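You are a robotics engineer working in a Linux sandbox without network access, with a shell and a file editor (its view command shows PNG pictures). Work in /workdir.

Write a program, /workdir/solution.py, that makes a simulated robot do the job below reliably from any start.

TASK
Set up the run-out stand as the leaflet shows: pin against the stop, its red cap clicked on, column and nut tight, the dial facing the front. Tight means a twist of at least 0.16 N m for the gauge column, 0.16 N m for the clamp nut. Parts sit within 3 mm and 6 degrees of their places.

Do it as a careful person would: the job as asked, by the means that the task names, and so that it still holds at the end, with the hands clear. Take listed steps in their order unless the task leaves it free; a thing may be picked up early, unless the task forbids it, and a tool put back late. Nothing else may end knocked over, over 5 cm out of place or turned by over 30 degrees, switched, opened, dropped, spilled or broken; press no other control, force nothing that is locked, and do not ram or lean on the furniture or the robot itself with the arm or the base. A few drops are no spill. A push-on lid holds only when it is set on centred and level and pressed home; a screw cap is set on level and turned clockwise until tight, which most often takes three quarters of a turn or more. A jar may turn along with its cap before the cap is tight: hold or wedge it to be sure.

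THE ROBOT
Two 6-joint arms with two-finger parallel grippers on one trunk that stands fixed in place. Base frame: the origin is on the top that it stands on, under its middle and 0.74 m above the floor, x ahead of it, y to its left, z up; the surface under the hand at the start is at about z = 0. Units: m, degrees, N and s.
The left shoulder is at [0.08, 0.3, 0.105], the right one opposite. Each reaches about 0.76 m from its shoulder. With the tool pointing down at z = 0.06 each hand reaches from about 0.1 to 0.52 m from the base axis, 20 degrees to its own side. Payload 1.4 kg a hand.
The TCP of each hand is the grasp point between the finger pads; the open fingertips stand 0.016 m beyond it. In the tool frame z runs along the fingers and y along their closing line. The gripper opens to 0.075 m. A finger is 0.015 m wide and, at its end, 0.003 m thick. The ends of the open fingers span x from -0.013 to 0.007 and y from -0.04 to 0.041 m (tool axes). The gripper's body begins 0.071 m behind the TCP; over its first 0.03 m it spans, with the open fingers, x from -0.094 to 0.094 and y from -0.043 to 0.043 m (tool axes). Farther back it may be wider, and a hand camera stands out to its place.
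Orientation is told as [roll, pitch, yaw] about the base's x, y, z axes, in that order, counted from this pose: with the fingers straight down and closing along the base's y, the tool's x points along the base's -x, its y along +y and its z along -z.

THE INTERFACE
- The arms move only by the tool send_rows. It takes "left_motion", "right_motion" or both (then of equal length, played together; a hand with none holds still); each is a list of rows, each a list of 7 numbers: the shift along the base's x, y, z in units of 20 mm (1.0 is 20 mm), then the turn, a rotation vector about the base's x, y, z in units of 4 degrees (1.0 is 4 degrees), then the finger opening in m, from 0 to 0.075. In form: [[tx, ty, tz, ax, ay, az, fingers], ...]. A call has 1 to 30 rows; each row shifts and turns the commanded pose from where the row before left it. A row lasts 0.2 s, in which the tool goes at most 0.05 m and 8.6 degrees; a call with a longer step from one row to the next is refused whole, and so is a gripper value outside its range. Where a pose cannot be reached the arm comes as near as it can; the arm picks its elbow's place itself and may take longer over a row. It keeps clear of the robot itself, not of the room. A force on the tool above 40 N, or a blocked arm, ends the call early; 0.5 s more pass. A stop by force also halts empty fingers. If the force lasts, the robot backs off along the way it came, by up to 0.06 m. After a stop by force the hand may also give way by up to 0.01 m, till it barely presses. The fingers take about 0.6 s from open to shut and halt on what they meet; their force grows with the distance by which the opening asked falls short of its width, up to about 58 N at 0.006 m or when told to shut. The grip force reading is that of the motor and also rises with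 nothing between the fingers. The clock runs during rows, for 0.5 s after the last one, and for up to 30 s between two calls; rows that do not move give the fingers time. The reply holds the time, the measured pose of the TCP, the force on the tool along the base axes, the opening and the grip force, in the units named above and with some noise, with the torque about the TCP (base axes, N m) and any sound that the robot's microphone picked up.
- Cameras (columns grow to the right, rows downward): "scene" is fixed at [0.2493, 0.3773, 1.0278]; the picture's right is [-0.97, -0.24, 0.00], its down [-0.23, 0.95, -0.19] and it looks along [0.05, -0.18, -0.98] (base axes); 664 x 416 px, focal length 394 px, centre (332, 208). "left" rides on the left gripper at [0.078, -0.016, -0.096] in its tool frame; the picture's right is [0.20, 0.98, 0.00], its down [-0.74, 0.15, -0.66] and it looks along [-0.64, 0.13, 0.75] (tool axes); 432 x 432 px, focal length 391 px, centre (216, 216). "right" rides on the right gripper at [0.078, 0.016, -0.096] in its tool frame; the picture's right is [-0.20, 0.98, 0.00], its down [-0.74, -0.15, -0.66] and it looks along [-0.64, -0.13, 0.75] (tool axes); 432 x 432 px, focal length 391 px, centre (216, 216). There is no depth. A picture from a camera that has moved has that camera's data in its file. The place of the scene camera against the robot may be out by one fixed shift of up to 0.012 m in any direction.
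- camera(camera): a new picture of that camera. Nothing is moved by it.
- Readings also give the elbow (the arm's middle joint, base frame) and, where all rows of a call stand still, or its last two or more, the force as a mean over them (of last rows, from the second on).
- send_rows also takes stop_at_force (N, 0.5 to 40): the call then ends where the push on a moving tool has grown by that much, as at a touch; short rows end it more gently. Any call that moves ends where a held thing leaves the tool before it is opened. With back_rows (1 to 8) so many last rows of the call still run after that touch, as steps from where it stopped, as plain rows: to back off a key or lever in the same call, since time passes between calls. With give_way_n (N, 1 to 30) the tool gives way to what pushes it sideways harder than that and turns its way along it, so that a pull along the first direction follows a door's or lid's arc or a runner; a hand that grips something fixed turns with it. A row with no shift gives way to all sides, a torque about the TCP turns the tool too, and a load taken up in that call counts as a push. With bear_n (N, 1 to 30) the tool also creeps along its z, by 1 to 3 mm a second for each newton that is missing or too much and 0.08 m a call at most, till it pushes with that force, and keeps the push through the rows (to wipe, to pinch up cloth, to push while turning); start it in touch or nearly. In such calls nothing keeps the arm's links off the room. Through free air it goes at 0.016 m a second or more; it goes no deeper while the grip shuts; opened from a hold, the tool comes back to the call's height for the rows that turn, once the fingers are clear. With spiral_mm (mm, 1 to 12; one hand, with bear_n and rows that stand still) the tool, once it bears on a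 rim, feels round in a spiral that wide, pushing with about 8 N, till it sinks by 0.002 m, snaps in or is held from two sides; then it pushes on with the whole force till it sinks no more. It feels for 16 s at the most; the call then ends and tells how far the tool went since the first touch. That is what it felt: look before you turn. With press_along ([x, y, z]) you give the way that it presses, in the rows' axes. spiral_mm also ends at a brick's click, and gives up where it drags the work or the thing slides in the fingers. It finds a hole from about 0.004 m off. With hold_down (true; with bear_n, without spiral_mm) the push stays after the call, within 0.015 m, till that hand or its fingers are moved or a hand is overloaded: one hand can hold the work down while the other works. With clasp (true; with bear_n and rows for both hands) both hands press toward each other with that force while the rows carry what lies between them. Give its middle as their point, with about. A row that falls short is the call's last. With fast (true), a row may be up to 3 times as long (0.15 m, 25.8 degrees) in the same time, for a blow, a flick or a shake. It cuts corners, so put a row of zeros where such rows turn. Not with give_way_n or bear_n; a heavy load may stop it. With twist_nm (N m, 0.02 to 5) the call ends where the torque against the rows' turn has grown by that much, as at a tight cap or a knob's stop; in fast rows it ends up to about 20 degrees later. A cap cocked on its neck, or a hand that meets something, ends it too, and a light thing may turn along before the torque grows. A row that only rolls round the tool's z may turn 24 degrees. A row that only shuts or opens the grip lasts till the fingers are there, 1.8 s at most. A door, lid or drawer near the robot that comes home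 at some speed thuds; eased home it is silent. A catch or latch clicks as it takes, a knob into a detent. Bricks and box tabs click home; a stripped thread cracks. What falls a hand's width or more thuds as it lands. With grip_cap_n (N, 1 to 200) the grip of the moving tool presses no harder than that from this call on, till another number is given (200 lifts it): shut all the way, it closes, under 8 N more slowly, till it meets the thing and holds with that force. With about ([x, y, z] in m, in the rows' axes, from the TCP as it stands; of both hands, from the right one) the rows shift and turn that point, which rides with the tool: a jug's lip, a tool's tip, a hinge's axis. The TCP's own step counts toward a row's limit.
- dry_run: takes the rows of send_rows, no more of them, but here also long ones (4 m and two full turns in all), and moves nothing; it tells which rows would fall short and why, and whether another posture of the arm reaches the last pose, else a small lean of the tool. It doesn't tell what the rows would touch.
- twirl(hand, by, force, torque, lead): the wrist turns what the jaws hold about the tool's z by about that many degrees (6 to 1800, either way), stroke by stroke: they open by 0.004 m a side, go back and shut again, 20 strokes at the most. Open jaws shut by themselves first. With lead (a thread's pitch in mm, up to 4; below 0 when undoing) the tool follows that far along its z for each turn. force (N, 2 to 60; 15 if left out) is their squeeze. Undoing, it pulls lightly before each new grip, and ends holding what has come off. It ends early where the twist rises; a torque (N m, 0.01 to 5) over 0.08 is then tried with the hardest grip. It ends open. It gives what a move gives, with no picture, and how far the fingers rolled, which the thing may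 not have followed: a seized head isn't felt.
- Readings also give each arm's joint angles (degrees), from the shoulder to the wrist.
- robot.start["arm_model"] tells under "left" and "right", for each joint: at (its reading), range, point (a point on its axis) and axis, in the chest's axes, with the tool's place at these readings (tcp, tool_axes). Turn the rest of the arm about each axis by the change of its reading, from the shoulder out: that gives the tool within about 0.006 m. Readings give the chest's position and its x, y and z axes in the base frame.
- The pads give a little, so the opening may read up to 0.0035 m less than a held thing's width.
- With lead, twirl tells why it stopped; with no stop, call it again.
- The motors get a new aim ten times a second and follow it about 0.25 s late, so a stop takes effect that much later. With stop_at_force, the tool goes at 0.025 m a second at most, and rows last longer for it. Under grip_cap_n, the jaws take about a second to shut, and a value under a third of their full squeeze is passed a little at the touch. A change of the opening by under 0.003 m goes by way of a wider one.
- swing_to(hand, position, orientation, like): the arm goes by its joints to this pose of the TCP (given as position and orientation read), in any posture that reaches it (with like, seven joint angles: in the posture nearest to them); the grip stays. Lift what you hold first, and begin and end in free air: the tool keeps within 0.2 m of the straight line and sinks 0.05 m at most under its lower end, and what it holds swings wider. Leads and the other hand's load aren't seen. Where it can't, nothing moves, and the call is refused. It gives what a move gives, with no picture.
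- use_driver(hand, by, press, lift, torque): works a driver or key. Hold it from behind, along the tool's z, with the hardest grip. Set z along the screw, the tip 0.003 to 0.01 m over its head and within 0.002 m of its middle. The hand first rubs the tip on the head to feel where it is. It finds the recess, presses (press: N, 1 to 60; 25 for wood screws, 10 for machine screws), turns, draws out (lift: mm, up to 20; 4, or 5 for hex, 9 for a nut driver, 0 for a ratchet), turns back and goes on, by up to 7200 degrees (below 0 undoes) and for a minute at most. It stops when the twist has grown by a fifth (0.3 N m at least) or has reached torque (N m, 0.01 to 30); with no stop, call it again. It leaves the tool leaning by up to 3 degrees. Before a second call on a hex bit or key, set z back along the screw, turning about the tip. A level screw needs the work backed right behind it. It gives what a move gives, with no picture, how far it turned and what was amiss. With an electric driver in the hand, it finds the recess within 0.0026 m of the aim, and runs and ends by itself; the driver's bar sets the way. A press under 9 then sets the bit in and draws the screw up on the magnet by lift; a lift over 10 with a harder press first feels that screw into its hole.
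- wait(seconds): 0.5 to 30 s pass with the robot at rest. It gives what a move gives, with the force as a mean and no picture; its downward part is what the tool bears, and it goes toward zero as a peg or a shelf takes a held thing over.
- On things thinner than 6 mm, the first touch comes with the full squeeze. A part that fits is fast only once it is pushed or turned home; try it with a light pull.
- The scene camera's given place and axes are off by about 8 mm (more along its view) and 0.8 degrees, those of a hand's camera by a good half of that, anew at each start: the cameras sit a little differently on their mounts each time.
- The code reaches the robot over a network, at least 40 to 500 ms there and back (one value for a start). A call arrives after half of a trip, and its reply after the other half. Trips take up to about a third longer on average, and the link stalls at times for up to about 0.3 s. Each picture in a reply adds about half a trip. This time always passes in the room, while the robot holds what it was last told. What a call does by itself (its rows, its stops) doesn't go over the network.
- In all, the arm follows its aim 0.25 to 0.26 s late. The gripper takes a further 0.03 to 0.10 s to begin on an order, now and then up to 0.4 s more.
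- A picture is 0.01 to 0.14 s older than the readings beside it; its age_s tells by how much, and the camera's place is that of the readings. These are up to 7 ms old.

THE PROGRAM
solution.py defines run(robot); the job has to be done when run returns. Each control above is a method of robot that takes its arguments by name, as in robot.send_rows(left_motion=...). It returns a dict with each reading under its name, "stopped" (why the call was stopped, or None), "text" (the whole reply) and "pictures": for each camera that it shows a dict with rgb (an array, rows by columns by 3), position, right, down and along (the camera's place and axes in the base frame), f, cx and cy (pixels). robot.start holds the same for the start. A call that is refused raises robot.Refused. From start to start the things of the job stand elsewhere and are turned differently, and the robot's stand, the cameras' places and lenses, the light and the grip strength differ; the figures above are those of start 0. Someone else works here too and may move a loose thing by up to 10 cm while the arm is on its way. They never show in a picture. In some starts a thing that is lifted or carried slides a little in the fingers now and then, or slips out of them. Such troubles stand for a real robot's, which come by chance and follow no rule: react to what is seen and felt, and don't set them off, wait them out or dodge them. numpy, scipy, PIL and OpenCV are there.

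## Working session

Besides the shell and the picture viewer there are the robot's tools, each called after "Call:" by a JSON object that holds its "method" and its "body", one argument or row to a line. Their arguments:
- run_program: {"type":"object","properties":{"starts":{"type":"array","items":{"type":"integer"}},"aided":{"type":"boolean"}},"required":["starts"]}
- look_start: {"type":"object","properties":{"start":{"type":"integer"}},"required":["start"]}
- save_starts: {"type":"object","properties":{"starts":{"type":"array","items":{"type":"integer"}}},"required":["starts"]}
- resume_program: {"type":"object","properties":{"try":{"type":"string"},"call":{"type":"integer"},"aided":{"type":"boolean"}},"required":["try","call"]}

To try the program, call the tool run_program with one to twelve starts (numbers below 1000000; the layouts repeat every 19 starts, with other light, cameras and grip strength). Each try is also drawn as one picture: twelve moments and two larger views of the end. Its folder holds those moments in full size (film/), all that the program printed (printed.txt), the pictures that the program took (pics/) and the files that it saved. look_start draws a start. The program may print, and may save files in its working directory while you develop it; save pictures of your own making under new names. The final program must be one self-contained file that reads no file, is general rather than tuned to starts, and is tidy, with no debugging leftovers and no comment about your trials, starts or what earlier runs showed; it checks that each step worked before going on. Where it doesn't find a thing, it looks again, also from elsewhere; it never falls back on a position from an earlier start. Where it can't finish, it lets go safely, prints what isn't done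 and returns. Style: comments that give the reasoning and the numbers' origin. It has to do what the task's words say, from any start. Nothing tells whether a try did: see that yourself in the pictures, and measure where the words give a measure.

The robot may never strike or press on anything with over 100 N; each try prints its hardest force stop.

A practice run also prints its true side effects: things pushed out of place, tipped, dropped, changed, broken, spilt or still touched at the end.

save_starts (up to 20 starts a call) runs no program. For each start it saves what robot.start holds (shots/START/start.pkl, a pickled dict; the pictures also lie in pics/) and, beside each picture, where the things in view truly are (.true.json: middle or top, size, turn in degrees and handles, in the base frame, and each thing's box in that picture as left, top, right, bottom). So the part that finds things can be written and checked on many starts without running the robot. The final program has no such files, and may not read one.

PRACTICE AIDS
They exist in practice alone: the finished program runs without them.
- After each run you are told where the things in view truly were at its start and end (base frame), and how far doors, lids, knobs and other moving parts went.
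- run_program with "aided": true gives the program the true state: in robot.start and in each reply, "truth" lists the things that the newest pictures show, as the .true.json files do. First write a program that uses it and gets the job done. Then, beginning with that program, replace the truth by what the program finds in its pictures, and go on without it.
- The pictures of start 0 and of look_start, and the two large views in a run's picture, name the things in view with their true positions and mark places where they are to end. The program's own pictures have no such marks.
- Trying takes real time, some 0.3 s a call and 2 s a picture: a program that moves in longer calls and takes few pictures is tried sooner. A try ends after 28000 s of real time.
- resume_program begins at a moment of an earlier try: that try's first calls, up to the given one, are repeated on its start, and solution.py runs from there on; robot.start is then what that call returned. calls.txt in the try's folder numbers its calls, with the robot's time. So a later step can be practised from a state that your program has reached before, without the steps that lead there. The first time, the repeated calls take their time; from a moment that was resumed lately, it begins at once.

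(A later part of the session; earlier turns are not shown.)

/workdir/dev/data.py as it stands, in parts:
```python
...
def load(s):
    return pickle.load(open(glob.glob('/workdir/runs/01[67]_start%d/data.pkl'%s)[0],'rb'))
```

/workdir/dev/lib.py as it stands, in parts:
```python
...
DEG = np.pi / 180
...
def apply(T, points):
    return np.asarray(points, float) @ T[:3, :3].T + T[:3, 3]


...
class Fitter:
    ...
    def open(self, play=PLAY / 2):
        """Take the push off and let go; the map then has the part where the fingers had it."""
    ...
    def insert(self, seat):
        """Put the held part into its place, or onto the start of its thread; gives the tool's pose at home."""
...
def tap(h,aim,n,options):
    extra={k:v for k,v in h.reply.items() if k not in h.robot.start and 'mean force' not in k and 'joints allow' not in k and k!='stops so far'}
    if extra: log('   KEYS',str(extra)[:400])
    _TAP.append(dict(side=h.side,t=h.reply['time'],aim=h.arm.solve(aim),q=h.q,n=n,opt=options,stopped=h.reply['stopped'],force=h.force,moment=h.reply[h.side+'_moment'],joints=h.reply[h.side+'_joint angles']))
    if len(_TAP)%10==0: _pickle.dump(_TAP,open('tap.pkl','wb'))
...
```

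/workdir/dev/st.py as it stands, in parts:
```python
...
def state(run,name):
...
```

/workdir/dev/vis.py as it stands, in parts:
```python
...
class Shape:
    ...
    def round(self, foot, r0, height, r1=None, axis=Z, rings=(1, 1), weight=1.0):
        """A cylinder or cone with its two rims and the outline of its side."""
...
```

```bash
cd /workdir; cat src/e_hand.py
```

```text
# ---------------------------------------------------------------- moving one hand

class Hand:
    """Takes true poses and postures, and turns them into rows for the motors."""
    STICK = DEG * np.array([0.05, 0.12, 0.2, 0.5, 0.5, 0.45])      # by how much friction makes each joint trail
    MOST_SAG = DEG * np.array([0.5, 0.8, 1, 1, 0.7, 0.7])          # a greater miss is not weight but an obstacle
    GIVE = 1 / np.array([220, 450, 400, 28, 20, 19])                # radians for each N m, from presses on the work
    DRAWN_IN = DEG * np.array([-25, 101, 99, 0, 0])                 # joints 2 to 6, with the hand well above the parts

    def __init__(self, robot, side):
        self.robot, self.side, self.arm = robot, side, Arm(robot.start, side)
        self.note(robot.start)
        self.aim, self.opening = self.read, OPEN        # the commanded pose is followed in the readings' terms
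        self.sure = True                                # whether aim is exact; a stop leaves it a few mm off
        self.sense, self.sag = np.zeros(6), np.zeros(6)     # the command leads by sense * STICK + sag
        self.width, self.snapped = None, False          # of what it holds; whether a snap was heard
        self.barred = []                                # postures that it has found no way to
        self.nominal = inv(self.read) @ camera_pose(robot.start['pictures'][side])
        self.survey = Survey(self.arm, self.nominal)

    def note(self, reply):
        self.reply, self.read = reply, read_pose(reply, self.side)
        self.q, self.gap = self.arm.solve(self.read), reply[self.side + '_finger_gap']
        self.force, self.moment = (np.array(reply[self.side + name]) for name in ('_contact_force', '_moment'))

    @property
    def tool(self):
        return self.survey.tool(self.q)

    def _row(self, step):
        return [*(step[:3] / 0.02).tolist(), *(step[3:] / (4 * DEG)).tolist(), self.opening]

    def send(self, aims, **options):
        """Rows through the commanded poses; gives the reason if they did not all run."""
        rows = []
        for step in map(difference, [self.aim, *aims], aims):
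            count = int(max(np.linalg.norm(step[:3]) / 0.048, np.linalg.norm(step[3:]) / (8.4 * DEG))) + 1
            rows += count * [self._row(step / count)]
        self.aim = aims[-1]
        for first in range(0, len(rows), 30):
            self.note(self.robot.send_rows(**{self.side + '_motion': rows[first:first + 30]}, **options))
            tap(self, aims[-1], len(rows), options)  #dbg
            self.snapped |= any(sound in str(self.reply.get('heard')) for sound in ('snap', 'click'))
            short = [key for key in self.reply if key.startswith(self.side + ' hand')]
            stopped = self.reply['stopped'] or ''.join(short)
            if stopped or 'bear_n' in options:      # the robot has dropped the other rows, or gone its own way
                self.aim, self.sure, self.sense = self.read, False, np.zeros(6)
                log('   STOP', stopped, self.force, self.gap)  #dbg
            if self.width and self.gap < self.width - 0.006:
                raise Dropped('the part has slipped out of the fingers')
            if stopped:
                return stopped

    def follow(self, postures, lead=0, **options):
        """Go through the given readings, each joint's command ahead of it by its friction."""
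        commands = []
        for before, q in zip([self.q, *postures], postures):
            self.sense = np.clip(self.sense + (q - before) / (0.2 * DEG), -1, 1)
            commands.append(q + self.sense * self.STICK + self.sag + lead)
        return self.send(self.arm.chain(np.array(commands))[0], **options)

    def must(self, postures, **options):
        stopped = self.follow(postures, **options)
        if stopped:
            raise Setback('the arm did not get through: ' + stopped)

    def press(self, T, point, force):
        """At a true pose, push with a point of the tool: each joint's command leads by what that force bends it.

        The wrist is ten times softer than the arm, so a command that merely lay beyond the work would push askew.
        """
        q = self.survey.motor_joints(T)
        _, axes, joints = self.arm.chain(self.survey.true_joints(q))
        if np.isnan(q).any():
            raise Setback('the way leads out of reach')
        self.must([q, q], lead=self.GIVE * (np.cross(axes, apply(T, point) - joints) @ force))

    def grip(self, opening, **options):
        self.opening = float(np.clip(opening, 0, OPEN))
        self.send([self.aim] * 2, **options)

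    def resume(self):
        """In free air, make the commanded pose a known one again; rows only tell steps from it."""
        if not self.sure:
            read = self.read
            try:
                self.note(self.robot.swing_to(hand=self.side, position=self.reply[self.side + '_position'],
                                              orientation=self.reply[self.side + '_orientation'],
                                              like=self.reply[self.side + '_joint angles']))
            except self.robot.Refused:
                log('   resume refused')  #dbg
                return
            self.aim, self.sure, self.sense = read, True, np.zeros(6)

    def paced(self, postures, speed):
        """Postures along straight lines in joint space that ease in and out; speed is in metres a row."""
        fine = np.concatenate([np.linspace(a, b, 40) for a, b in zip(postures, postures[1:])])
        poses = self.arm.chain(fine)[0]
        swing = np.linalg.norm(np.diff(poses[:, :3, :3], axis=0), axis=(1, 2)) / 2 ** 0.5
        way = np.r_[0, np.cumsum(np.maximum(np.linalg.norm(np.diff(poses[:, :3, 3], axis=0), axis=1), 0.27 * swing))]
        marks = [0.0]
        while marks[-1] < way[-1]:
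            marks.append(marks[-1] + min(speed, 0.004 + 0.45 * min(1.6 * marks[-1], way[-1] - marks[-1])))
        return np.stack([np.interp(marks[1:] or marks, way, joint) for joint in fine.T], 1)

    def draw_in(self):
        """Up and in toward the arm's own foot, without a swing to the side, where nothing has been seen yet."""
        first = self.arm.solve(shifted(self.read, 0.04 * Z - 0.07 * about(Z, self.q[0] / DEG)[:, 0]))
        first = np.clip(first, self.arm.limits[:, 0] + 3 * DEG, self.arm.limits[:, 1] - 3 * DEG)
        self.must(self.paced([self.q, first, np.r_[self.q[0], self.DRAWN_IN]], 0.03))

    def objection(self, postures):
        """What the robot, which keeps clear of itself, has against this way, if anything."""
        aims = self.arm.chain(np.array([q for q in postures if not np.isnan(q).any()]))[0]
        rows = [self._row(step) for step in map(difference, [self.aim, *aims], aims)]
        try:
            text = self.robot.dry_run(**{self.side + '_motion': rows})['text']
        except self.robot.Refused as refusal:
            return str(refusal)
        return text if 'short' in text else ''

    def line(self, T, step=0.008, start=None, **options):
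        """Straight to a true pose, in rows of that length at the most."""
        start = self.tool if start is None else start
        way = difference(start, T)
        count = int(max(np.linalg.norm(way[:3]), 0.2 * np.linalg.norm(way[3:])) / step) + 1
        postures = self.survey.motor_joints(np.array([moved(start, way * (i + 1) / count) for i in range(count)]))
        if np.isnan(postures).any():
            raise Setback('the way leads out of reach')
        self.must(postures, **options)

    def settle(self, T, point=(0, 0, 0), within=0.0007, tries=4):
        """Come to rest with a point of the tool as near as may be to where it is at T."""
        self.line(T)
        want, goal = self.survey.motor_joints(T), apply(T, point)
        for _ in range(tries):
            tool, axes, joints = self.arm.chain(self.survey.true_joints(self.q))
            miss, level = goal - apply(tool, point), np.linalg.norm(difference(tool, T)[3:]) < 0.5 * DEG
            if level and np.linalg.norm(miss) < within:
                break
            behind = want - self.q
            self.sag = np.clip(self.sag + 0.6 * behind * (self.sense * np.sign(behind) > 0.99), -self.MOST_SAG, self.MOST_SAG)
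            if level:       # the wrist sticks most, so the three big joints make up the rest
                want = self.q + np.r_[np.linalg.solve(np.cross(axes[:3], goal - joints[:3]).T, miss), 0, 0, 0]
                self.sense[3:] *= 0.5
            else:
                want = self.survey.motor_joints(T)
            self.must([want])

    def look(self):
        reply = self.robot.camera(camera=self.side)
        note_truth(reply)  #dbg
        picture = reply['pictures'][self.side]
        self.read = camera_pose(picture) @ inv(self.nominal)
        self.q = self.arm.solve(self.read)
        view = View(picture, self.q, self.gap)
        view.set_hand(self.survey.mount)
        return view

    def seat_camera(self, view):
        """Fit the fingers in a picture: that tells where the camera sits on the hand."""
        mount, covariance = self.survey.mount_prior
        to_tool = carried(inv(mount))
        covariance = to_tool @ covariance @ to_tool.T
        match = View(view.picture, view.q, view.gap).match(fingers(view.gap), inv(mount), covariance)
        if match and match.score > 0.45:
            to_camera = carried(inv(match.pose))
            covariance = np.linalg.inv(np.linalg.inv(covariance) + 0.1 * match.H)   # neighbouring points err alike
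            self.survey.mount_prior = (inv(match.pose), to_camera @ covariance @ to_camera.T)
            self.survey.adjust(2)
            return True
        return False


# ---------------------------------------------------------------- keeping clear

def robot_body(hands, resting, shift=0.0):
    """The feet of both arms, the arms that do not move, and the camera mast, which the map may have shifted along x.

    The mast is made thick at the height of the wrist's motors, as the robot itself keeps that far from it.
    """
    body = Shape().lathe([(55, 0, 0), (55, 60, 0), (30, 110, 0), (30, 170, 0), (55, 220, 0), (55, 900, 0)], shift / MM * X)
    for hand in hands:
        body.fill(Shape().block((-38, -101, 0), (38, 101, 22)).lathe([(40, 0, 0), (40, 140, 0)]), frame(p=hand.arm.foot))
    for hand in resting:
        tool, _, joints = hand.arm.chain(hand.q)
        for a, b in zip(joints[1:4] / MM, joints[2:5] / MM):
            body.lathe([(50, -45, 0), (50, np.linalg.norm(b - a) + 45, 0)], a, unit(b - a))
        body.fill(Shape().block((-100, -65, -170), (100, 65, -50)).block((-65, -60, -50), (10, 60, 16)), tool)
    return body


def hand_balls(gap, mount):
    """Balls (centre, radius) in tool axes that fill the fingers, the gripper's body and the camera."""
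    balls, half = [], gap / 2 / MM
    for z in (13, 7, 0, -8, -17, -27, -39, -52):
        back, front, inner, outer = (np.interp(-z, -FINGER[:, 0], column) for column in FINGER.T[1:])
        r = (outer - inner) / 2
        for x in np.linspace(back + r, front - r, 2 + int((front - back) / 25)):
            balls += [(x, side * (half + inner + r), z, r) for side in (-1, 1)]
    roots = [(-84, 24, -62, 12), (-78, 14, -66, 14), (-54, 17, -66, 15), (-28, 17, -66, 15), (-4, 18, -66, 14)]
    balls += [(x, side * (half + y), z, r) for x, y, z, r in roots for side in (-1, 1)]
    balls += [(x, y, -80, 15) for x in (-81, -44, -7) for y in (-29, 0, 29)]        # the fingers' rails
    balls += [(-44, 0, -108, 36), (-44, 0, -150, 36), (-82, 0, -102, 18)]           # the motors
    camera = apply(mount, [0, 0, -0.013]) / MM                                      # a 26 mm cube on a stalk
    balls += [(*camera, 21)] + [(*(camera + s * ([-15, 0, -110] - camera)), 10) for s in (0.3, 0.55, 0.8)]
    return np.array(balls) * MM


def link_balls(axes, joints):
    """Centres and radii of balls along the forearm and round the wrist's motors, for a stack of postures."""
    centres = [(1 - s) * joints[:, 2] + s * joints[:, 3] for s in (0.3, 0.5, 0.75, 1)]
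    return np.stack(centres + [joints[:, 4], joints[:, 4] - 0.062 * axes[:, 4]], 1), np.array([0.045] * 4 + [0.04, 0.044])


def shape_balls(shape, pose):
    """Points all over a shape's solids, as balls of no size."""
    points = []
    for corners in shape.corners:
        corners = corners[::1 + len(corners) // 13]
        for a, b in itertools.combinations(corners, 2):
            points += list(np.linspace(a, b, 2 + int(np.linalg.norm(b - a) / 0.012)))
    points, kept = np.array(points), []
    far = np.linalg.norm(points - points.mean(0), axis=1)
    while len(kept) < 60 and far.max() > 0.004:
        kept.append(points[far.argmax()])
        far = np.minimum(far if len(kept) > 1 else np.inf, np.linalg.norm(points - kept[-1], axis=1))
    return np.c_[apply(pose, kept), np.zeros(len(kept))]


class Space:
    """How much room the arm has among given obstacles, and ways that keep it."""
    # The robot keeps the hand out of a tube round its upper arm and a box over its foot; sizes from dry runs.
    ROUND_UPPER_ARM, OVER_FOOT = 0.046, [0.041, 0.108, 0.064]
    FAR = 0.04                                  # more room than this is of no interest
    TRAVEL = [0.4, 0.4, 0.3, 0.2, 0.2, 0.1]     # how far each joint moves the hand, in metres a radian

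    def __init__(self, hand, obstacles, gap, load=None):
        self.hand, self.survey, self.obstacles, self.load = hand, hand.survey, obstacles, load
        self.balls = balls = hand_balls(gap, self.survey.mount)
        # Balls go in groups, and only the groups that come near a solid's box are tested against it.
        groups = np.digitize(balls[:, 2], [-0.058, -0.02]) + 3 * (balls[:, 0] > 0.02)
        self.groups = [balls[groups == group] for group in set(groups)] + ([] if load is None else [load])
        self.boxes = np.array([(corners.min(0), corners.max(0)) for corners in obstacles.corners])

    def _clearance(self, centres, radii):
        room = np.minimum((centres[..., 2] - radii).min(1), self.FAR)
        low, high = (centres - radii[:, None]).min(1), (centres + radii[:, None]).max(1)
        apart = np.maximum(self.boxes[:, 0, None] - high, low - self.boxes[:, 1, None]).max(2)
        for i in np.argsort(apart.min(1)):
            near = (apart[i] < room) & (room > -0.03)
            if near.any():
                points, planes = centres[near], self.obstacles.solids[i]
                outside = np.maximum(self.boxes[i, 0] - points, points - self.boxes[i, 1]).max(2)
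                close = outside - radii < room[near, None]
                outside[close] = np.maximum(outside[close], (points[close] @ planes[:, :3].T + planes[:, 3]).max(1))
                room[near] = np.minimum(room[near], (outside - radii).min(1))
        return room

    def room(self, q):
        """For each posture, the least distance to an obstacle or the table."""
        tool, axes, joints = self.hand.arm.chain(self.survey.true_joints(q))
        room = self._clearance(*link_balls(axes, joints))
        for balls in self.groups:
            free = room > -0.03
            if free.any():
                centres = balls[:, :3] @ tool[free, :3, :3].transpose(0, 2, 1) + tool[free, None, :3, 3]
                room[free] = np.minimum(room[free], self._clearance(centres, balls[:, 3]))
        near = (room > -0.03) & (np.linalg.norm((tool[:, :3, 3] - self.hand.arm.foot)[:, :2], axis=1) < 0.25)
        room[near] = np.minimum(room[near], self._leave(q[near]))
        return room

    def _leave(self, q):
        """How far the hand is from where the robot, going by its readings, would not let it go."""
        arm, radii = self.hand.arm, self.balls[:, 3]
        tool, _, joints = arm.chain(q)
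        centres = self.balls[:, :3] @ tool[:, :3, :3].transpose(0, 2, 1) + tool[:, None, :3, 3]
        spokes, upper = centres - joints[:, 1, None], (joints[:, 2] - joints[:, 1])[:, None]
        along = np.clip((spokes * upper).sum(2, keepdims=True) / arm.links[0] ** 2, 0, 1)
        to_arm = np.linalg.norm(spokes - along * upper, axis=2) - self.ROUND_UPPER_ARM
        to_foot = np.linalg.norm(np.maximum(abs(centres - arm.foot) - self.OVER_FOOT, 0), axis=2)
        return (np.minimum(to_arm, to_foot) - radii).min(1)

    def cost(self, poses, spare=0.008):
        """For each row of poses that the tool is to pass: 0 if easy, more if tight, inf if not possible."""
        q = self.survey.motor_joints(poses)
        margin = self.hand.arm.margin(q).min(1)
        cost, ok = np.full(len(q), np.inf), margin > 2
        for barred in self.hand.barred:
            ok &= np.linalg.norm((q - barred) * self.TRAVEL, axis=2).min(1) > 0.025
        if ok.any():
            room = self.room(q[ok].reshape(-1, 6)).reshape(-1, q.shape[1]).min(1)
            cost[ok] = np.where(room > 0.1 * spare, 6 * np.maximum(0, 1 - room / spare) ** 2, np.inf)
            cost[ok] += 2 * np.maximum(0, 1 - margin[ok] / 10) ** 2
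        return cost

    def _raised(self, q, up, inward):
        """A posture higher up and nearer to the arm's foot; the tool tilts where the wrist runs out."""
        arm = self.hand.arm
        T = shifted(arm.chain(q)[0], up * Z - inward * about(Z, q[0] / DEG)[:, 0])
        return np.clip(arm.solve(T), arm.limits[:, 0] + 3 * DEG, arm.limits[:, 1] - 3 * DEG)

    def _price(self, route, least):
        dense = np.concatenate([np.linspace(a, b, 2 + int(abs(b - a).max() / (2.5 * DEG))) for a, b in zip(route, route[1:])])
        steps = np.linalg.norm(np.diff(dense, axis=0) * self.TRAVEL, axis=1)
        way, room = np.r_[0, np.cumsum(steps)], self.room(dense)
        # The tool strays by up to a centimetre when it moves fast, less where it eases in and out.
        need = np.minimum(0.02, np.minimum(room[0] + 0.3 * way, room[-1] + 0.3 * (way[-1] - way)))
        return np.inf if room.min() < least else way[-1] + 3 * np.maximum(0, need - room).max() / 0.02

    def _low_route(self, goal, least):
        """The cheapest way through a lattice round the direct one, where it costs to hold the load high.

        What slips out of the fingers low down lands softly and stays near.
        """
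        arm, start = self.hand.arm, self.hand.q
        direct = arm.chain(np.linspace(start, goal, 3 + int(np.linalg.norm((goal - start) * self.TRAVEL) / 0.015)))[0]
        chord = (direct[-1] - direct[0])[:3, 3] + 0.002 * about(Z, start[0] / DEG)[:, 1]
        sides, ups = np.arange(-5, 6)[:, None, None] * 0.022 * unit(np.cross(Z, chord)), np.arange(-8, 13)[:, None] * 0.012 * Z
        places = direct[:, None, None, :3, 3] + sides + ups
        swing = np.angle(((places - arm.foot) @ [1, 1j, 0]) / ((direct[:, None, None, :3, 3] - arm.foot) @ [1, 1j, 0]))
        poses = np.tile(direct[:, None, None], places.shape[1:3] + (1, 1))
        poses[..., :3, 3] = places
        poses[..., :3, :3] = Rotation.from_rotvec(swing.reshape(-1, 1) * Z).as_matrix().reshape(swing.shape + (3, 3)) @ poses[..., :3, :3]
        q = np.clip(arm.solve(poses), arm.limits[:, 0] + 2 * DEG, arm.limits[:, 1] - 2 * DEG).reshape(-1, 6)
        index, room = np.arange(len(q)).reshape(swing.shape), np.zeros(len(q))
        ends = index[[0, -1], 5, 8]
        q[ends] = start, goal
        tool = self.survey.tool(np.nan_to_num(q))
        height = (tool[:, 2, :3] @ self.load[:, :3].T).min(1) + tool[:, 2, 3]
        ok = ~np.isnan(q).any(1) & (height > 0.005) & (height < 0.07 + max(0.08, *height[ends]))
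        room[ok] = np.minimum(self.room(q[ok]), height[ok] - 0.005)
        toll = 1 + height / 0.03 + 40 * np.maximum(0, 1 - room / 0.022) ** 2
        steps = [(index[tuple(slice(max(0, -d), -d if d > 0 else None) for d in step)].ravel(),
                  index[tuple(slice(max(0, d), d if d < 0 else None) for d in step)].ravel())
                 for step in itertools.product((0, 1), (-1, 0, 1), (-1, 0, 1)) if any(step)]
        a, b = np.concatenate(steps, 1)
        a, b = (end[np.minimum(room[a], room[b]) > max(least - 0.005, 0)] for end in (a, b))
        lengths = np.hypot(np.linalg.norm((tool[a] - tool[b])[:, :3, 3], axis=1), 0.1 * np.linalg.norm(q[a] - q[b], axis=1))
        graph = coo_matrix((lengths * (toll[a] + toll[b]), (a, b)), (len(q), len(q))).tocsr()
        before, nodes = dijkstra(graph, indices=ends[0], return_predecessors=True)[1], [ends[1]]
        while before[nodes[0]] >= 0:
            nodes.insert(0, before[nodes[0]])
        route = q[nodes]
        route[1:-1] = (route[:-2] + 2 * route[1:-1] + route[2:]) / 4
        return [list(route)] if len(route) > 1 and self._price(route, least) < np.inf else []

    def routes(self, goal):
        """Lists of postures from where the arm is to the goal, the easy ones first."""
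        start = self.hand.q
        least = min(0.008, *self.room(np.array([start, goal]))) - 0.002
        if self.load is not None:
            yield from self._low_route(goal, least)
        fine = 0.25 + np.linalg.norm((goal - start) * self.TRAVEL)
        heights = [self.hand.arm.chain(q)[0][2, 3] for q in (start, goal)]
        options, poor = [[start, goal]], []
        for inward, up in itertools.product((0, 0.06, 0.14), (0.02, 0.05, 0.09, 0.14, 0.2)):
            a, b = (self._raised(q, max(heights) + up - z, inward) for q, z in zip((start, goal), heights))
            first, last = (self._raised(q, min(up, 0.05), 0) for q in (start, goal))
            options += [start, a, goal], [start, b, goal], [start, a, b, goal], [start, first, a, b, last, goal]
        for route in options:
            if not np.isnan(route).any():
                price = self._price(route, least)
                if price < fine:
                    yield route
                elif price < np.inf:
                    poor.append((price, route))
        for _, route in sorted(poor, key=lambda entry: entry[0]):
            yield route

    def reach(self, goal, speed=0.035, then=()):
        """Go to a posture by a free way, if the robot would also go on from there to further poses."""
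        hand = self.hand
        if not hand.arm.margin(goal) > 1:
            return False
        if not hand.width and abs(hand.gap - hand.opening) > 0.004:     # a dry run goes by the fingers as they are
            hand.grip(hand.opening)
        # It lets a pose pass that falls a few mm short at the arm's own foot, so it is asked for more.
        then = [*then, *(shifted(T, 0.008 * unit((hand.arm.foot - T[:3, 3]) * [1, 1, 0])) for T in then[-1:])]
        for route in itertools.islice(self.routes(goal), 5 * (self.room(goal[None])[0] > 0)):
            postures = hand.paced(route, speed)
            objection = hand.objection([*postures[::-1 - len(postures) // 24][::-1], *map(self.survey.motor_joints, then)])
            if not objection:
                hand.sag *= 0.5     # it differs with the posture
                hand.must(postures)
                hand.resume()
                return True
            log('   objection', objection[:200].replace('\n', ' '))  #dbg
            if 'no clear posture' in objection:     # it is the last pose, whatever the route
                break
        log('   no route', (goal / DEG).round())  #dbg
        hand.barred.append(goal)
        return False

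    def go(self, T, speed=0.035, then=()):
        return self.reach(self.survey.motor_joints(T), speed, then)

    def viewpoints(self, target, toward, distance, below=0.2):
        """Tool poses, best first, from which the camera looks at a point from a given direction.

        below sets the point that far (as a slope) from the picture's middle, away from the fingers.
        Near the arm's own foot there is only room for a look from closer by.
        """
        heading = bearing(target - self.hand.arm.foot)
        grid = np.array(list(itertools.product(range(-105, 106, 15), range(-50, 41, 10), (-25, 0, 25), (1, 0.8, 0.62))))
        R, closer = about(Z, heading) @ Rotation.from_euler('ZYX', grid[:, :3], degrees=True).as_matrix() @ DOWN, grid[:, 3]
        mount = self.survey.mount
        sight = R @ mount[:3, :3] @ unit([0, -below, 1])
        poses = np.tile(np.eye(4), (len(R), 1, 1))
        poses[:, :3, :3], poses[:, :3, 3] = R, target - distance * closer[:, None] * sight - R @ mount[:3, 3]
        q = self.survey.motor_joints(poses)
        cost = np.arccos(np.clip(-sight @ toward, -1, 1)) / (10 * DEG) + 0.3 * abs(q - self.hand.q).sum(1) + 20 * (1 - closer)
        cost += np.where(self.hand.arm.margin(q) > 4, 2 * self.cost(poses[:, None], 0.03), np.inf)
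        return [poses[i] for i in np.argsort(cost) if cost[i] < np.inf]
```

```bash
cd /workdir; ls runs/030_start7 | head -20; wc -l runs/030_start7/calls.txt; grep -n 'def tap' -A14 dev/*.py | head -40; cat dev/build.py | head -40
```

```text
calls.txt
d001_base_plate.jpg
d002_base_plate.jpg
d003_base_plate.jpg
d004_leaflet.jpg
d005_leaflet.jpg
d006_leaflet.jpg
d007_leaflet.jpg
d008_holder.jpg
d009_holder.jpg
d010_end_stop.jpg
d011_end_stop.jpg
d012_end_stop.jpg
d013_red_cap.jpg
d014_red_cap.jpg
d015_gauge_arm.jpg
d016_gauge_arm.jpg
d017_vee_block.jpg
d018_vee_block.jpg
d019_vee_block.jpg
994 runs/030_start7/calls.txt
dev/debug.py:22:def tap(h,aim,n,options):
dev/debug.py-23-    extra={k:v for k,v in h.reply.items() if k not in h.robot.start and 'mean force' not in k and 'joints allow' not in k and k!='stops so far'}
dev/debug.py-24-    if extra: log('   KEYS',str(extra)[:400])
dev/debug.py-25-    _TAP.append(dict(side=h.side,t=h.reply['time'],aim=h.arm.solve(aim),q=h.q,n=n,opt=options,stopped=h.reply['stopped'],force=h.force,moment=h.reply[h.side+'_moment'],joints=h.reply[h.side+'_joint angles']))
dev/debug.py-26-    if len(_TAP)%10==0: _pickle.dump(_TAP,open('tap.pkl','wb'))
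dev/debug.py-27-def dump(b,number,attempt):
dev/debug.py-28-    s=b.survey
dev/debug.py-29-    _pickle.dump(dict(side=b.hand.side,q=b.hand.q,errors=s.errors,mount=s.mount,spots=b.spots,barred=b.hand.barred,things=[(t.kind.name,b.pose(t),t.seat,t is b.held) for t in b.things]),open('state_%02d_%d.pkl'%(number,attempt),'wb'))
dev/debug.py-30-_TRUE={}
dev/debug.py-31-_NAMES={'test pin':'stepped test pin','red cap':'turning cap','base plate':'stand base','holder':'gauge holder'}
dev/debug.py-32-def note_truth(reply):
dev/debug.py-33-    L=reply.get('truth') or []
dev/debug.py-34-    L=L['things'] if isinstance(L,dict) else L
dev/debug.py-35-    for n in {t['name'] for t in L}: _TRUE[n]=[(t['centre'],t['yaw'],t['tilt']) for t in L if t['name']==n]
dev/debug.py-36-    return L
--
dev/lib.py:2659:def tap(h,aim,n,options):
dev/lib.py-2660-    extra={k:v for k,v in h.reply.items() if k not in h.robot.start and 'mean force' not in k and 'joints allow' not in k and k!='stops so far'}
dev/lib.py-2661-    if extra: log('   KEYS',str(extra)[:400])
dev/lib.py-2662-    _TAP.append(dict(side=h.side,t=h.reply['time'],aim=h.arm.solve(aim),q=h.q,n=n,opt=options,stopped=h.reply['stopped'],force=h.force,moment=h.reply[h.side+'_moment'],joints=h.reply[h.side+'_joint angles']))
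dev/lib.py-2663-    if len(_TAP)%10==0: _pickle.dump(_TAP,open('tap.pkl','wb'))
dev/lib.py-2664-def dump(b,number,attempt):
dev/lib.py-2665-    s=b.survey
dev/lib.py-2666-    _pickle.dump(dict(side=b.hand.side,q=b.hand.q,errors=s.errors,mount=s.mount,spots=b.spots,barred=b.hand.barred,things=[(t.kind.name,b.pose(t),t.seat,t is b.held) for t in b.things]),open('state_%02d_%d.pkl'%(number,attempt),'wb'))
dev/lib.py-2667-_TRUE={}
dev/lib.py-2668-_NAMES={'test pin':'stepped test pin','red cap':'turning cap','base plate':'stand base','holder':'gauge holder'}
dev/lib.py-2669-def note_truth(reply):
dev/lib.py-2670-    L=reply.get('truth') or []
dev/lib.py-2671-    L=L['things'] if isinstance(L,dict) else L
dev/lib.py-2672-    for n in {t['name'] for t in L}: _TRUE[n]=[(t['centre'],t['yaw'],t['tilt']) for t in L if t['name']==n]
dev/lib.py-2673-    return L
"""build.py [extra dev files...]  -> solution.py ; lib.py always = src only. Lines ending '#dbg' are dropped with --final."""
import sys,glob,re
final='--final' in sys.argv
src=''.join(open(f).read() for f in sorted(glob.glob('/workdir/src/*.py')))
clean=''.join(l for l in src.splitlines(True) if not l.rstrip().endswith('#dbg'))
dbg=open('/workdir/dev/debug.py').read()
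open('/workdir/dev/lib.py','w').write(src+'\n'+dbg)
extra=''.join('\n'+open(f).read() for f in sys.argv[1:] if not f.startswith('--'))
if '--lib' not in sys.argv:
    open('/workdir/solution.py','w').write(clean if final else src+'\n'+dbg+extra)
```

```bash
cd /workdir/tmp; cat > ../dev/t52.py <<'E'
import sys,pickle; sys.path.insert(0,'../dev')
import numpy as np
np.set_printoptions(precision=1,suppress=True,linewidth=200)
from lib import *
import st
run=sys.argv[1]; t0,t1=float(sys.argv[2]),float(sys.argv[3])
T=pickle.load(open('../runs/%s/tap.pkl'%run,'rb'))
b=st.state(run,sys.argv[4])
b=b[0] if isinstance(b,tuple) else b
for e in T:
    if t0<e['t']<t1:
        tool=b.survey.tool(e['q']); aim=b.survey.tool(e['aim'])
        print('%.1f'%e['t'],e['n'],e['opt'],'tool',tool[:3,3]*1000,'tip',apply(tool,[0,0,.0134])*1000,'aim',aim[:3,3]*1000,'F',e['force'],'M',np.round(e['moment'],2).tolist(),(e['q']/DEG).round(),bool(e['stopped']))
E
cat ../dev/st.py; python ../dev/t52.py 030_start7 1072 1095 state_08_1.pkl 2>&1 | tail -30;
```

```text
from lib import *
import pickle,time,sys,lib
BYNAME={k.name:k for k in (PLATE,HOLDER,LEAFLET,VEE,STOP,PIN,CAP,COLUMN,SLEEVE,ROD,ARM,NUT,DIAL)}
class R: pass
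def state(run,name):
    D=pickle.load(open('/workdir/runs/%s/%s.pkl'%(run,name),'rb'));r=R()
    r.start=D.get('start') or pickle.load(open('/workdir/shots/%d/start.pkl'%(int(run.split('start')[1])%19),'rb'))
    hands=[Hand(r,x) for x in('left','right')];h,idle=hands if D['side']=='left' else hands[::-1]
    idle.q=np.r_[idle.q[0],Hand.DRAWN_IN];h.q=D['q'];s=h.survey
    b=Bench(h,idle);s.errors=D['errors'];s.mount=D['mount'];b.spots=D.get('spots',[])
    for n,pose,seat,*held in D['things']:
        t=b.plate if n==PLATE.name else Thing(BYNAME[n]);b.enter(t,pose,doubt(1,1));t.seat=seat
        if held and held[0]: b.held,b.hold=t,inv(h.tool)@pose
    s.errors=D['errors'];s.mount=D['mount']
    return b,D
Traceback (most recent call last):
  File "/workdir/tmp/../dev/t52.py", line 8, in <module>
    b=st.state(run,sys.argv[4])
  File "/workdir/tmp/../dev/st.py", line 6, in state
    D=pickle.load(open('/workdir/runs/%s/%s.pkl'%(run,name),'rb'));r=R()
                  ~~~~^^^^^^^^^^^^^^^^^^^^^^^^^^^^^^^^^^^^^^^^^^^
FileNotFoundError: [Errno 2] No such file or directory: '/workdir/runs/030_start7/state_08_1.pkl.pkl'
```

```bash
cd /workdir/tmp; python ../dev/t52.py 030_start7 1072 1095 state_08_1 2>&1 | tail -30; python ../dev/t52.py 030_start7 1253 1280 state_08_1 2>&1 | tail -30; python ../dev/t52.py 030_start11 878 900 state_08_1 2>&1 | tail -30
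```

```text
1072.3 8 {} tool [358.83 126.41 129.93] tip [361.3  122.5  117.36] aim [355.83 127.22 132.64] F [-0.6 -0.3 -0.8] M [-0.01, -0.03, 0.01] [-29.   8.  81.  75.  10.  27.] False
1080.5 2 {} tool [357.33 126.91 130.94] tip [359.77 122.93 118.38] aim [355.83 127.22 132.64] F [ 1.  -0.5 -0.1] M [0.0, -0.01, 0.01] [-29.   8.  81.  75.  10.  28.] False
1087.8 26 {} tool [ 26.02 135.9   59.94] tip [ 26.22 131.29  47.36] aim [ 24.94 133.4   60.7 ] F [-1.3 -1.   0.5] M [0.01, -0.01, 0.01] [-127.  -36.  133.   68.  -12.   53.] False
1090.9 11 {} tool [ 25.52 121.33  21.21] tip [ 25.71 116.75   8.62] aim [ 23.53 119.39  20.35] F [0.8 0.2 1.1] M [0.04, -0.03, 0.0] [-123.  -30.  140.   55.  -11.   57.] False
1092.0 1 {} tool [ 26.14 120.8   17.93] tip [ 26.33 116.22   5.33] aim [ 23.54 119.41  17.35] F [-1.   1.6  2.1] M [0.03, 0.0, 0.03] [-123.  -29.  140.   54.  -11.   57.] False
1093.2 1 {} tool [ 26.04 120.7   18.03] tip [ 26.22 116.12   5.43] aim [ 23.56 118.96  18.4 ] F [0.1 2.5 2.6] M [0.02, 0.02, 0.0] [-123.  -29.  140.   54.  -11.   57.] False
1094.3 1 {} tool [ 25.51 120.7   17.91] tip [ 25.73 116.16   5.3 ] aim [ 23.86 119.08  18.46] F [0.  2.6 4.6] M [0.02, 0.07, -0.02] [-123.  -29.  140.   54.  -11.   57.] False
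1253.4 24 {} tool [ 67.54 157.43 116.21] tip [ 67.73 157.46 102.81] aim [ 67.08 155.97 115.74] F [-1.3  0.4  0.2] M [0.03, -0.03, 0.01] [-79. -20. 110.  92.  -1. -29.] False
1264.2 2 {} tool [ 67.24 157.42 115.41] tip [ 67.39 157.46 102.01] aim [ 67.08 155.97 115.74] F [-0.5 -0.9  0.8] M [0.02, -0.02, -0.03] [-79. -20. 110.  92.  -1. -29.] False
1271.9 29 {} tool [ 29.22 132.83  61.54] tip [ 29.59 128.23  48.96] aim [ 27.43 131.6   61.17] F [-0.6  0.3  0.3] M [0.0, -0.02, 0.05] [-125.  -35.  133.   68.  -13.   54.] False
1275.0 11 {} tool [ 27.5  119.24  20.9 ] tip [ 27.75 114.77   8.27] aim [ 26.06 117.45  20.72] F [0.4 0.1 0.5] M [0.0, -0.04, 0.05] [-122.  -29.  139.   55.  -11.   57.] False
1276.1 1 {} tool [ 28.03 118.22  18.72] tip [ 28.26 113.72   6.1 ] aim [ 26.02 117.39  17.86] F [-0.4 -0.5  0.9] M [-0.01, -0.02, 0.01] [-122.  -29.  140.   54.  -11.   58.] False
885.5 2 {} tool [287.62 205.73 132.42] tip [292.02 204.06 119.88] aim [286.46 205.4  134.1 ] F [0.1 0.3 0. ] M [0.02, -0.02, -0.02] [-23. -16. 102.  70.  -1.  -3.] False
893.1 31 {} tool [ 39.76 158.17  61.91] tip [ 40.06 153.58  49.32] aim [ 40.17 156.41  61.54] F [-0.9 -0.5  0. ] M [0.01, 0.01, 0.01] [-128.  -44.  135.   71.  -14.   49.] False
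893.9 31 {} tool [ 39.67 158.17  61.51] tip [ 39.98 153.57  48.93] aim [ 40.17 156.41  61.54] F [ 0.3 -1.4  1.7] M [0.02, -0.02, 0.0] [-128.  -44.  135.   71.  -14.   49.] False
896.7 11 {} tool [ 41.41 145.31  20.67] tip [ 41.72 140.78   8.06] aim [ 39.4  142.54  20.66] F [ 0.  -1.1  0.7] M [0.0, 0.0, 0.01] [-123.  -39.  143.   57.  -13.   54.] False
897.5 1 {} tool [ 40.98 144.45  17.94] tip [ 41.25 139.92   5.33] aim [ 39.41 142.56  17.66] F [-0.5 -1.  -0.1] M [0.05, -0.03, 0.01] [-123.  -38.  143.   56.  -12.   54.] False
898.3 1 {} tool [ 40.86 143.66  18.11] tip [ 41.11 139.11   5.51] aim [ 40.17 142.41  18.56] F [-0.5  0.3 -1. ] M [0.01, -0.02, 0.02] [-123.  -38.  143.   56.  -12.   54.] False
```

```bash
cd /workdir/tmp; awk '/STEP 8/{f=1} /STEP 9/{f=0} f' ../runs/030_start11/log.txt | cut -c1-220 | grep -v -E 'tempered|slide|way round' | head -40;  python ../dev/t52.py 030_start11 898 903 state_08_1 2>&1 | tail -30; python ../dev/t52.py 030_start11 925 945 state_08_1 2>&1 | tail -30
```

```text
[1219] STEP 8 gauge arm  t=878
[1219]  plan gauge arm direct inf
[1220] STEP 8 gauge arm no grip on the gauge arm is within reach t=878
[1220]  plan gauge arm direct inf
[1221] STEP 8 gauge arm no grip on the gauge arm is within reach t=878
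[1233]   shove [ 70.9 132.6   0.1] [ -0.1   0.3 167.3] [ 41.3 143.7  18.6] [160.    0.    3.7] [ 59.5  -13.42   0.  ] [118.8 121.8   0.1] [ -0.1   0.3 167.3]
[1236]    KEYS {'stopped in row 8 (left hand)': "the force on the tool changed by as much as was asked; the commanded pose now lies on the row's line, as far along as the tool got"}
[1236]    STOP stopped in row 8 (left hand): the force on the tool changed by as much as was asked; the commanded pose now lies on the row's line, as far along as the tool got [0.2 1.7 4. ] 0.0002
[1256]  rank gauge arm 2 14 [0.78, 0.53, 0.47, 0.47] [ 71.8 131.7   0.2] [  0.1  -0.1 167.1]
[1257]   found gauge arm [ 72. 132.   8.] TRUE [([0.081, 0.135, 0.008], 167.0, 0)] 146
[1257]   sight gauge arm score 0.86 len 274 [-1.29 -0.35  0.54  0.08  0.06  0.02] 147
[1257]   truly [([0.081, 0.135, 0.008], 167.0, 0)]
[1257]  plan gauge arm direct inf
[1263] STEP 8 gauge arm no grip on the gauge arm is within reach t=913
[1273]    no route [-128.  -44.  135.   71.  -14.   49.]
[1275]   shove [ 71.1 132.2   0.2] [  0.1   0.  167.1] [ 41.6 143.4  18.7] [-169.7   17.2  125.3] [ 59.46 -13.6    0.  ] [119.  121.2   0.2] [  0.1   0.  167.1]
[1305]  rank gauge arm 2 14 [0.78, 0.5] [122.4 116.9   0.3] [  0.3  -0.  178.7]
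[1306]   found gauge arm [122. 117.   8.] TRUE [([0.13, 0.12, 0.008], 179.0, 0)] 148
[1306]   sight gauge arm score 0.85 len 265 [-0.89  0.67  0.66  0.3   0.05  0.07] 149
[1306]   truly [([0.13, 0.12, 0.008], 179.0, 0)]
[1306]  plan gauge arm direct 1.4
[1315]  pick gauge arm [ 0. -3. 19.] [-180.    0.  -90.] [-75.  -7. 111.  74.  -1.  15.]
[1316]   sight gauge arm score 0.83 len 238 [ 1.49 -0.6  -0.03  0.46 -0.09 -0.09] 150
[1320]   gripped 0.0293 60.0 [ 0.22 -0.49 -0.42 -0.17 -0.08 -0.01]
[1322]   hold score 0.74 len 202 [ 0.69  0.37 -0.77 -0.72 -0.84  0.27]  tilt 1.9 z 22.7 [(0, 22)] 151
[1328]    KEYS {'stopped in row 8 (left hand)': 'the held thing left the tool; the commanded pose is now the measured one'}
[1328]    STOP stopped in row 8 (left hand): the held thing left the tool; the commanded pose is now the measured one [-0.2 -1.5 -0.5] 0.0001
[1328] STEP 8 gauge arm the part has slipped out of the fingers t=990
[1346]  rank gauge arm 2 16 [0.8, 0.79, 0.54, 0.45] [120.7 113.1   1.6] [   0.9   -0.1 -176.4]
[1346]   found gauge arm [121. 113.  10.] TRUE [([0.13, 0.114, 0.008], -176.0, 0)] 152
[1347]   sight gauge arm score 0.86 len 277 [-0.15  1.58 -0.5   0.56  0.94 -0.06] 153
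[1347]   truly [([0.13, 0.114, 0.008], -176.0, 0)]
[1357]   plate score 0.80 len 979 [-1.13  0.52 -0.82  0.12 -0.38 -0.23] 154
[1357]   seat vee block score 0.87 len 143 off 0.1 [ 0.12 -0.   -0.27 -0.2  -0.09  0.08] 155
[1358]   plate score 0.80 len 979 [-1.13  0.52 -0.82  0.12 -0.38 -0.23] 156
[1358]   seat vee block score 0.82 len 107 off 0.4 [ 0.08  0.24  0.19  0.09 -0.71  0.47] 157
[1358]   plate score 0.80 len 979 [-1.13  0.52 -0.82  0.12 -0.38 -0.23] 158
[1359]   seat end stop score 0.95 len 28 off 0.4 [ 0.14 -0.06 -0.21 -0.34 -0.46 -0.17] 159
[1359]   plate score 0.80 len 979 [-1.13  0.52 -0.82  0.12 -0.38 -0.23] 160
[1359]   seat test pin score 0.79 len 74 off 4.7 [ 0.55  0.49 -1.02 -3.12  4.52  0.  ] 161
898.3 1 {} tool [ 40.86 143.66  18.11] tip [ 41.11 139.11   5.51] aim [ 40.17 142.41  18.56] F [-0.5  0.3 -1. ] M [0.01, -0.02, 0.02] [-123.  -38.  143.   56.  -12.   54.] False
900.4 21 {'stop_at_force': 25} tool [ 46.56 143.08  16.73] tip [ 46.1  138.79   4.05] aim [ 99.66 127.82  18.58] F [0.2 1.7 4. ] M [0.03, -0.02, 0.0] [-116.  -40.  144.   56.   -7.   60.] True
902.7 8 {} tool [ 40.39 157.29  60.08] tip [ 40.01 152.82  47.45] aim [ 41.66 159.06  61.06] F [ 0.2 -0.9 -0.8] M [-0.02, 0.03, -0.01] [-123.  -46.  135.   70.  -10.   53.] False
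933.9 2 {} tool [ 70.38 181.25 145.19] tip [ 71.73 179.27 132.01] aim [ 71.55 180.56 146.49] F [-0.3 -1.4  0.4] M [0.04, 0.04, 0.01] [-82. -34. 108.  93.  -5. -27.] False
936.7 10 {} tool [ 40.98 159.65  61.04] tip [ 41.26 155.12  48.43] aim [ 38.75 157.24  61.19] F [ 0.4 -0.6  0.4] M [0.04, -0.02, 0.0] [-89. -43. 132.  68.  -2. -34.] False
939.5 11 {} tool [ 41.07 144.91  21.03] tip [ 41.32 140.39   8.42] aim [ 40.87 142.53  21.19] F [0.7 0.2 0. ] M [0.02, 0.01, 0.01] [-89. -37. 139.  55.  -2. -34.] False
940.2 1 {} tool [ 42.65 144.9   18.66] tip [ 42.91 140.39   6.05] aim [ 42.8  142.57  17.96] F [0.3 0.5 4.5] M [0.06, -0.01, 0.03] [-88. -37. 140.  55.  -1. -33.] False
941.0 1 {} tool [ 41.14 144.54  18.4 ] tip [ 41.41 140.2    5.73] aim [ 40.95 140.85  19.86] F [1.5 2.9 7.3] M [0.06, -0.05, -0.02] [-89. -36. 139.  55.  -2. -33.] False
941.8 1 {} tool [ 41.34 144.74  18.43] tip [ 41.64 140.22   5.82] aim [ 40.87 140.98  18.94] F [ 0.  -0.1  6. ] M [0.02, 0.01, -0.03] [-89. -37. 140.  54.  -2. -33.] False
```

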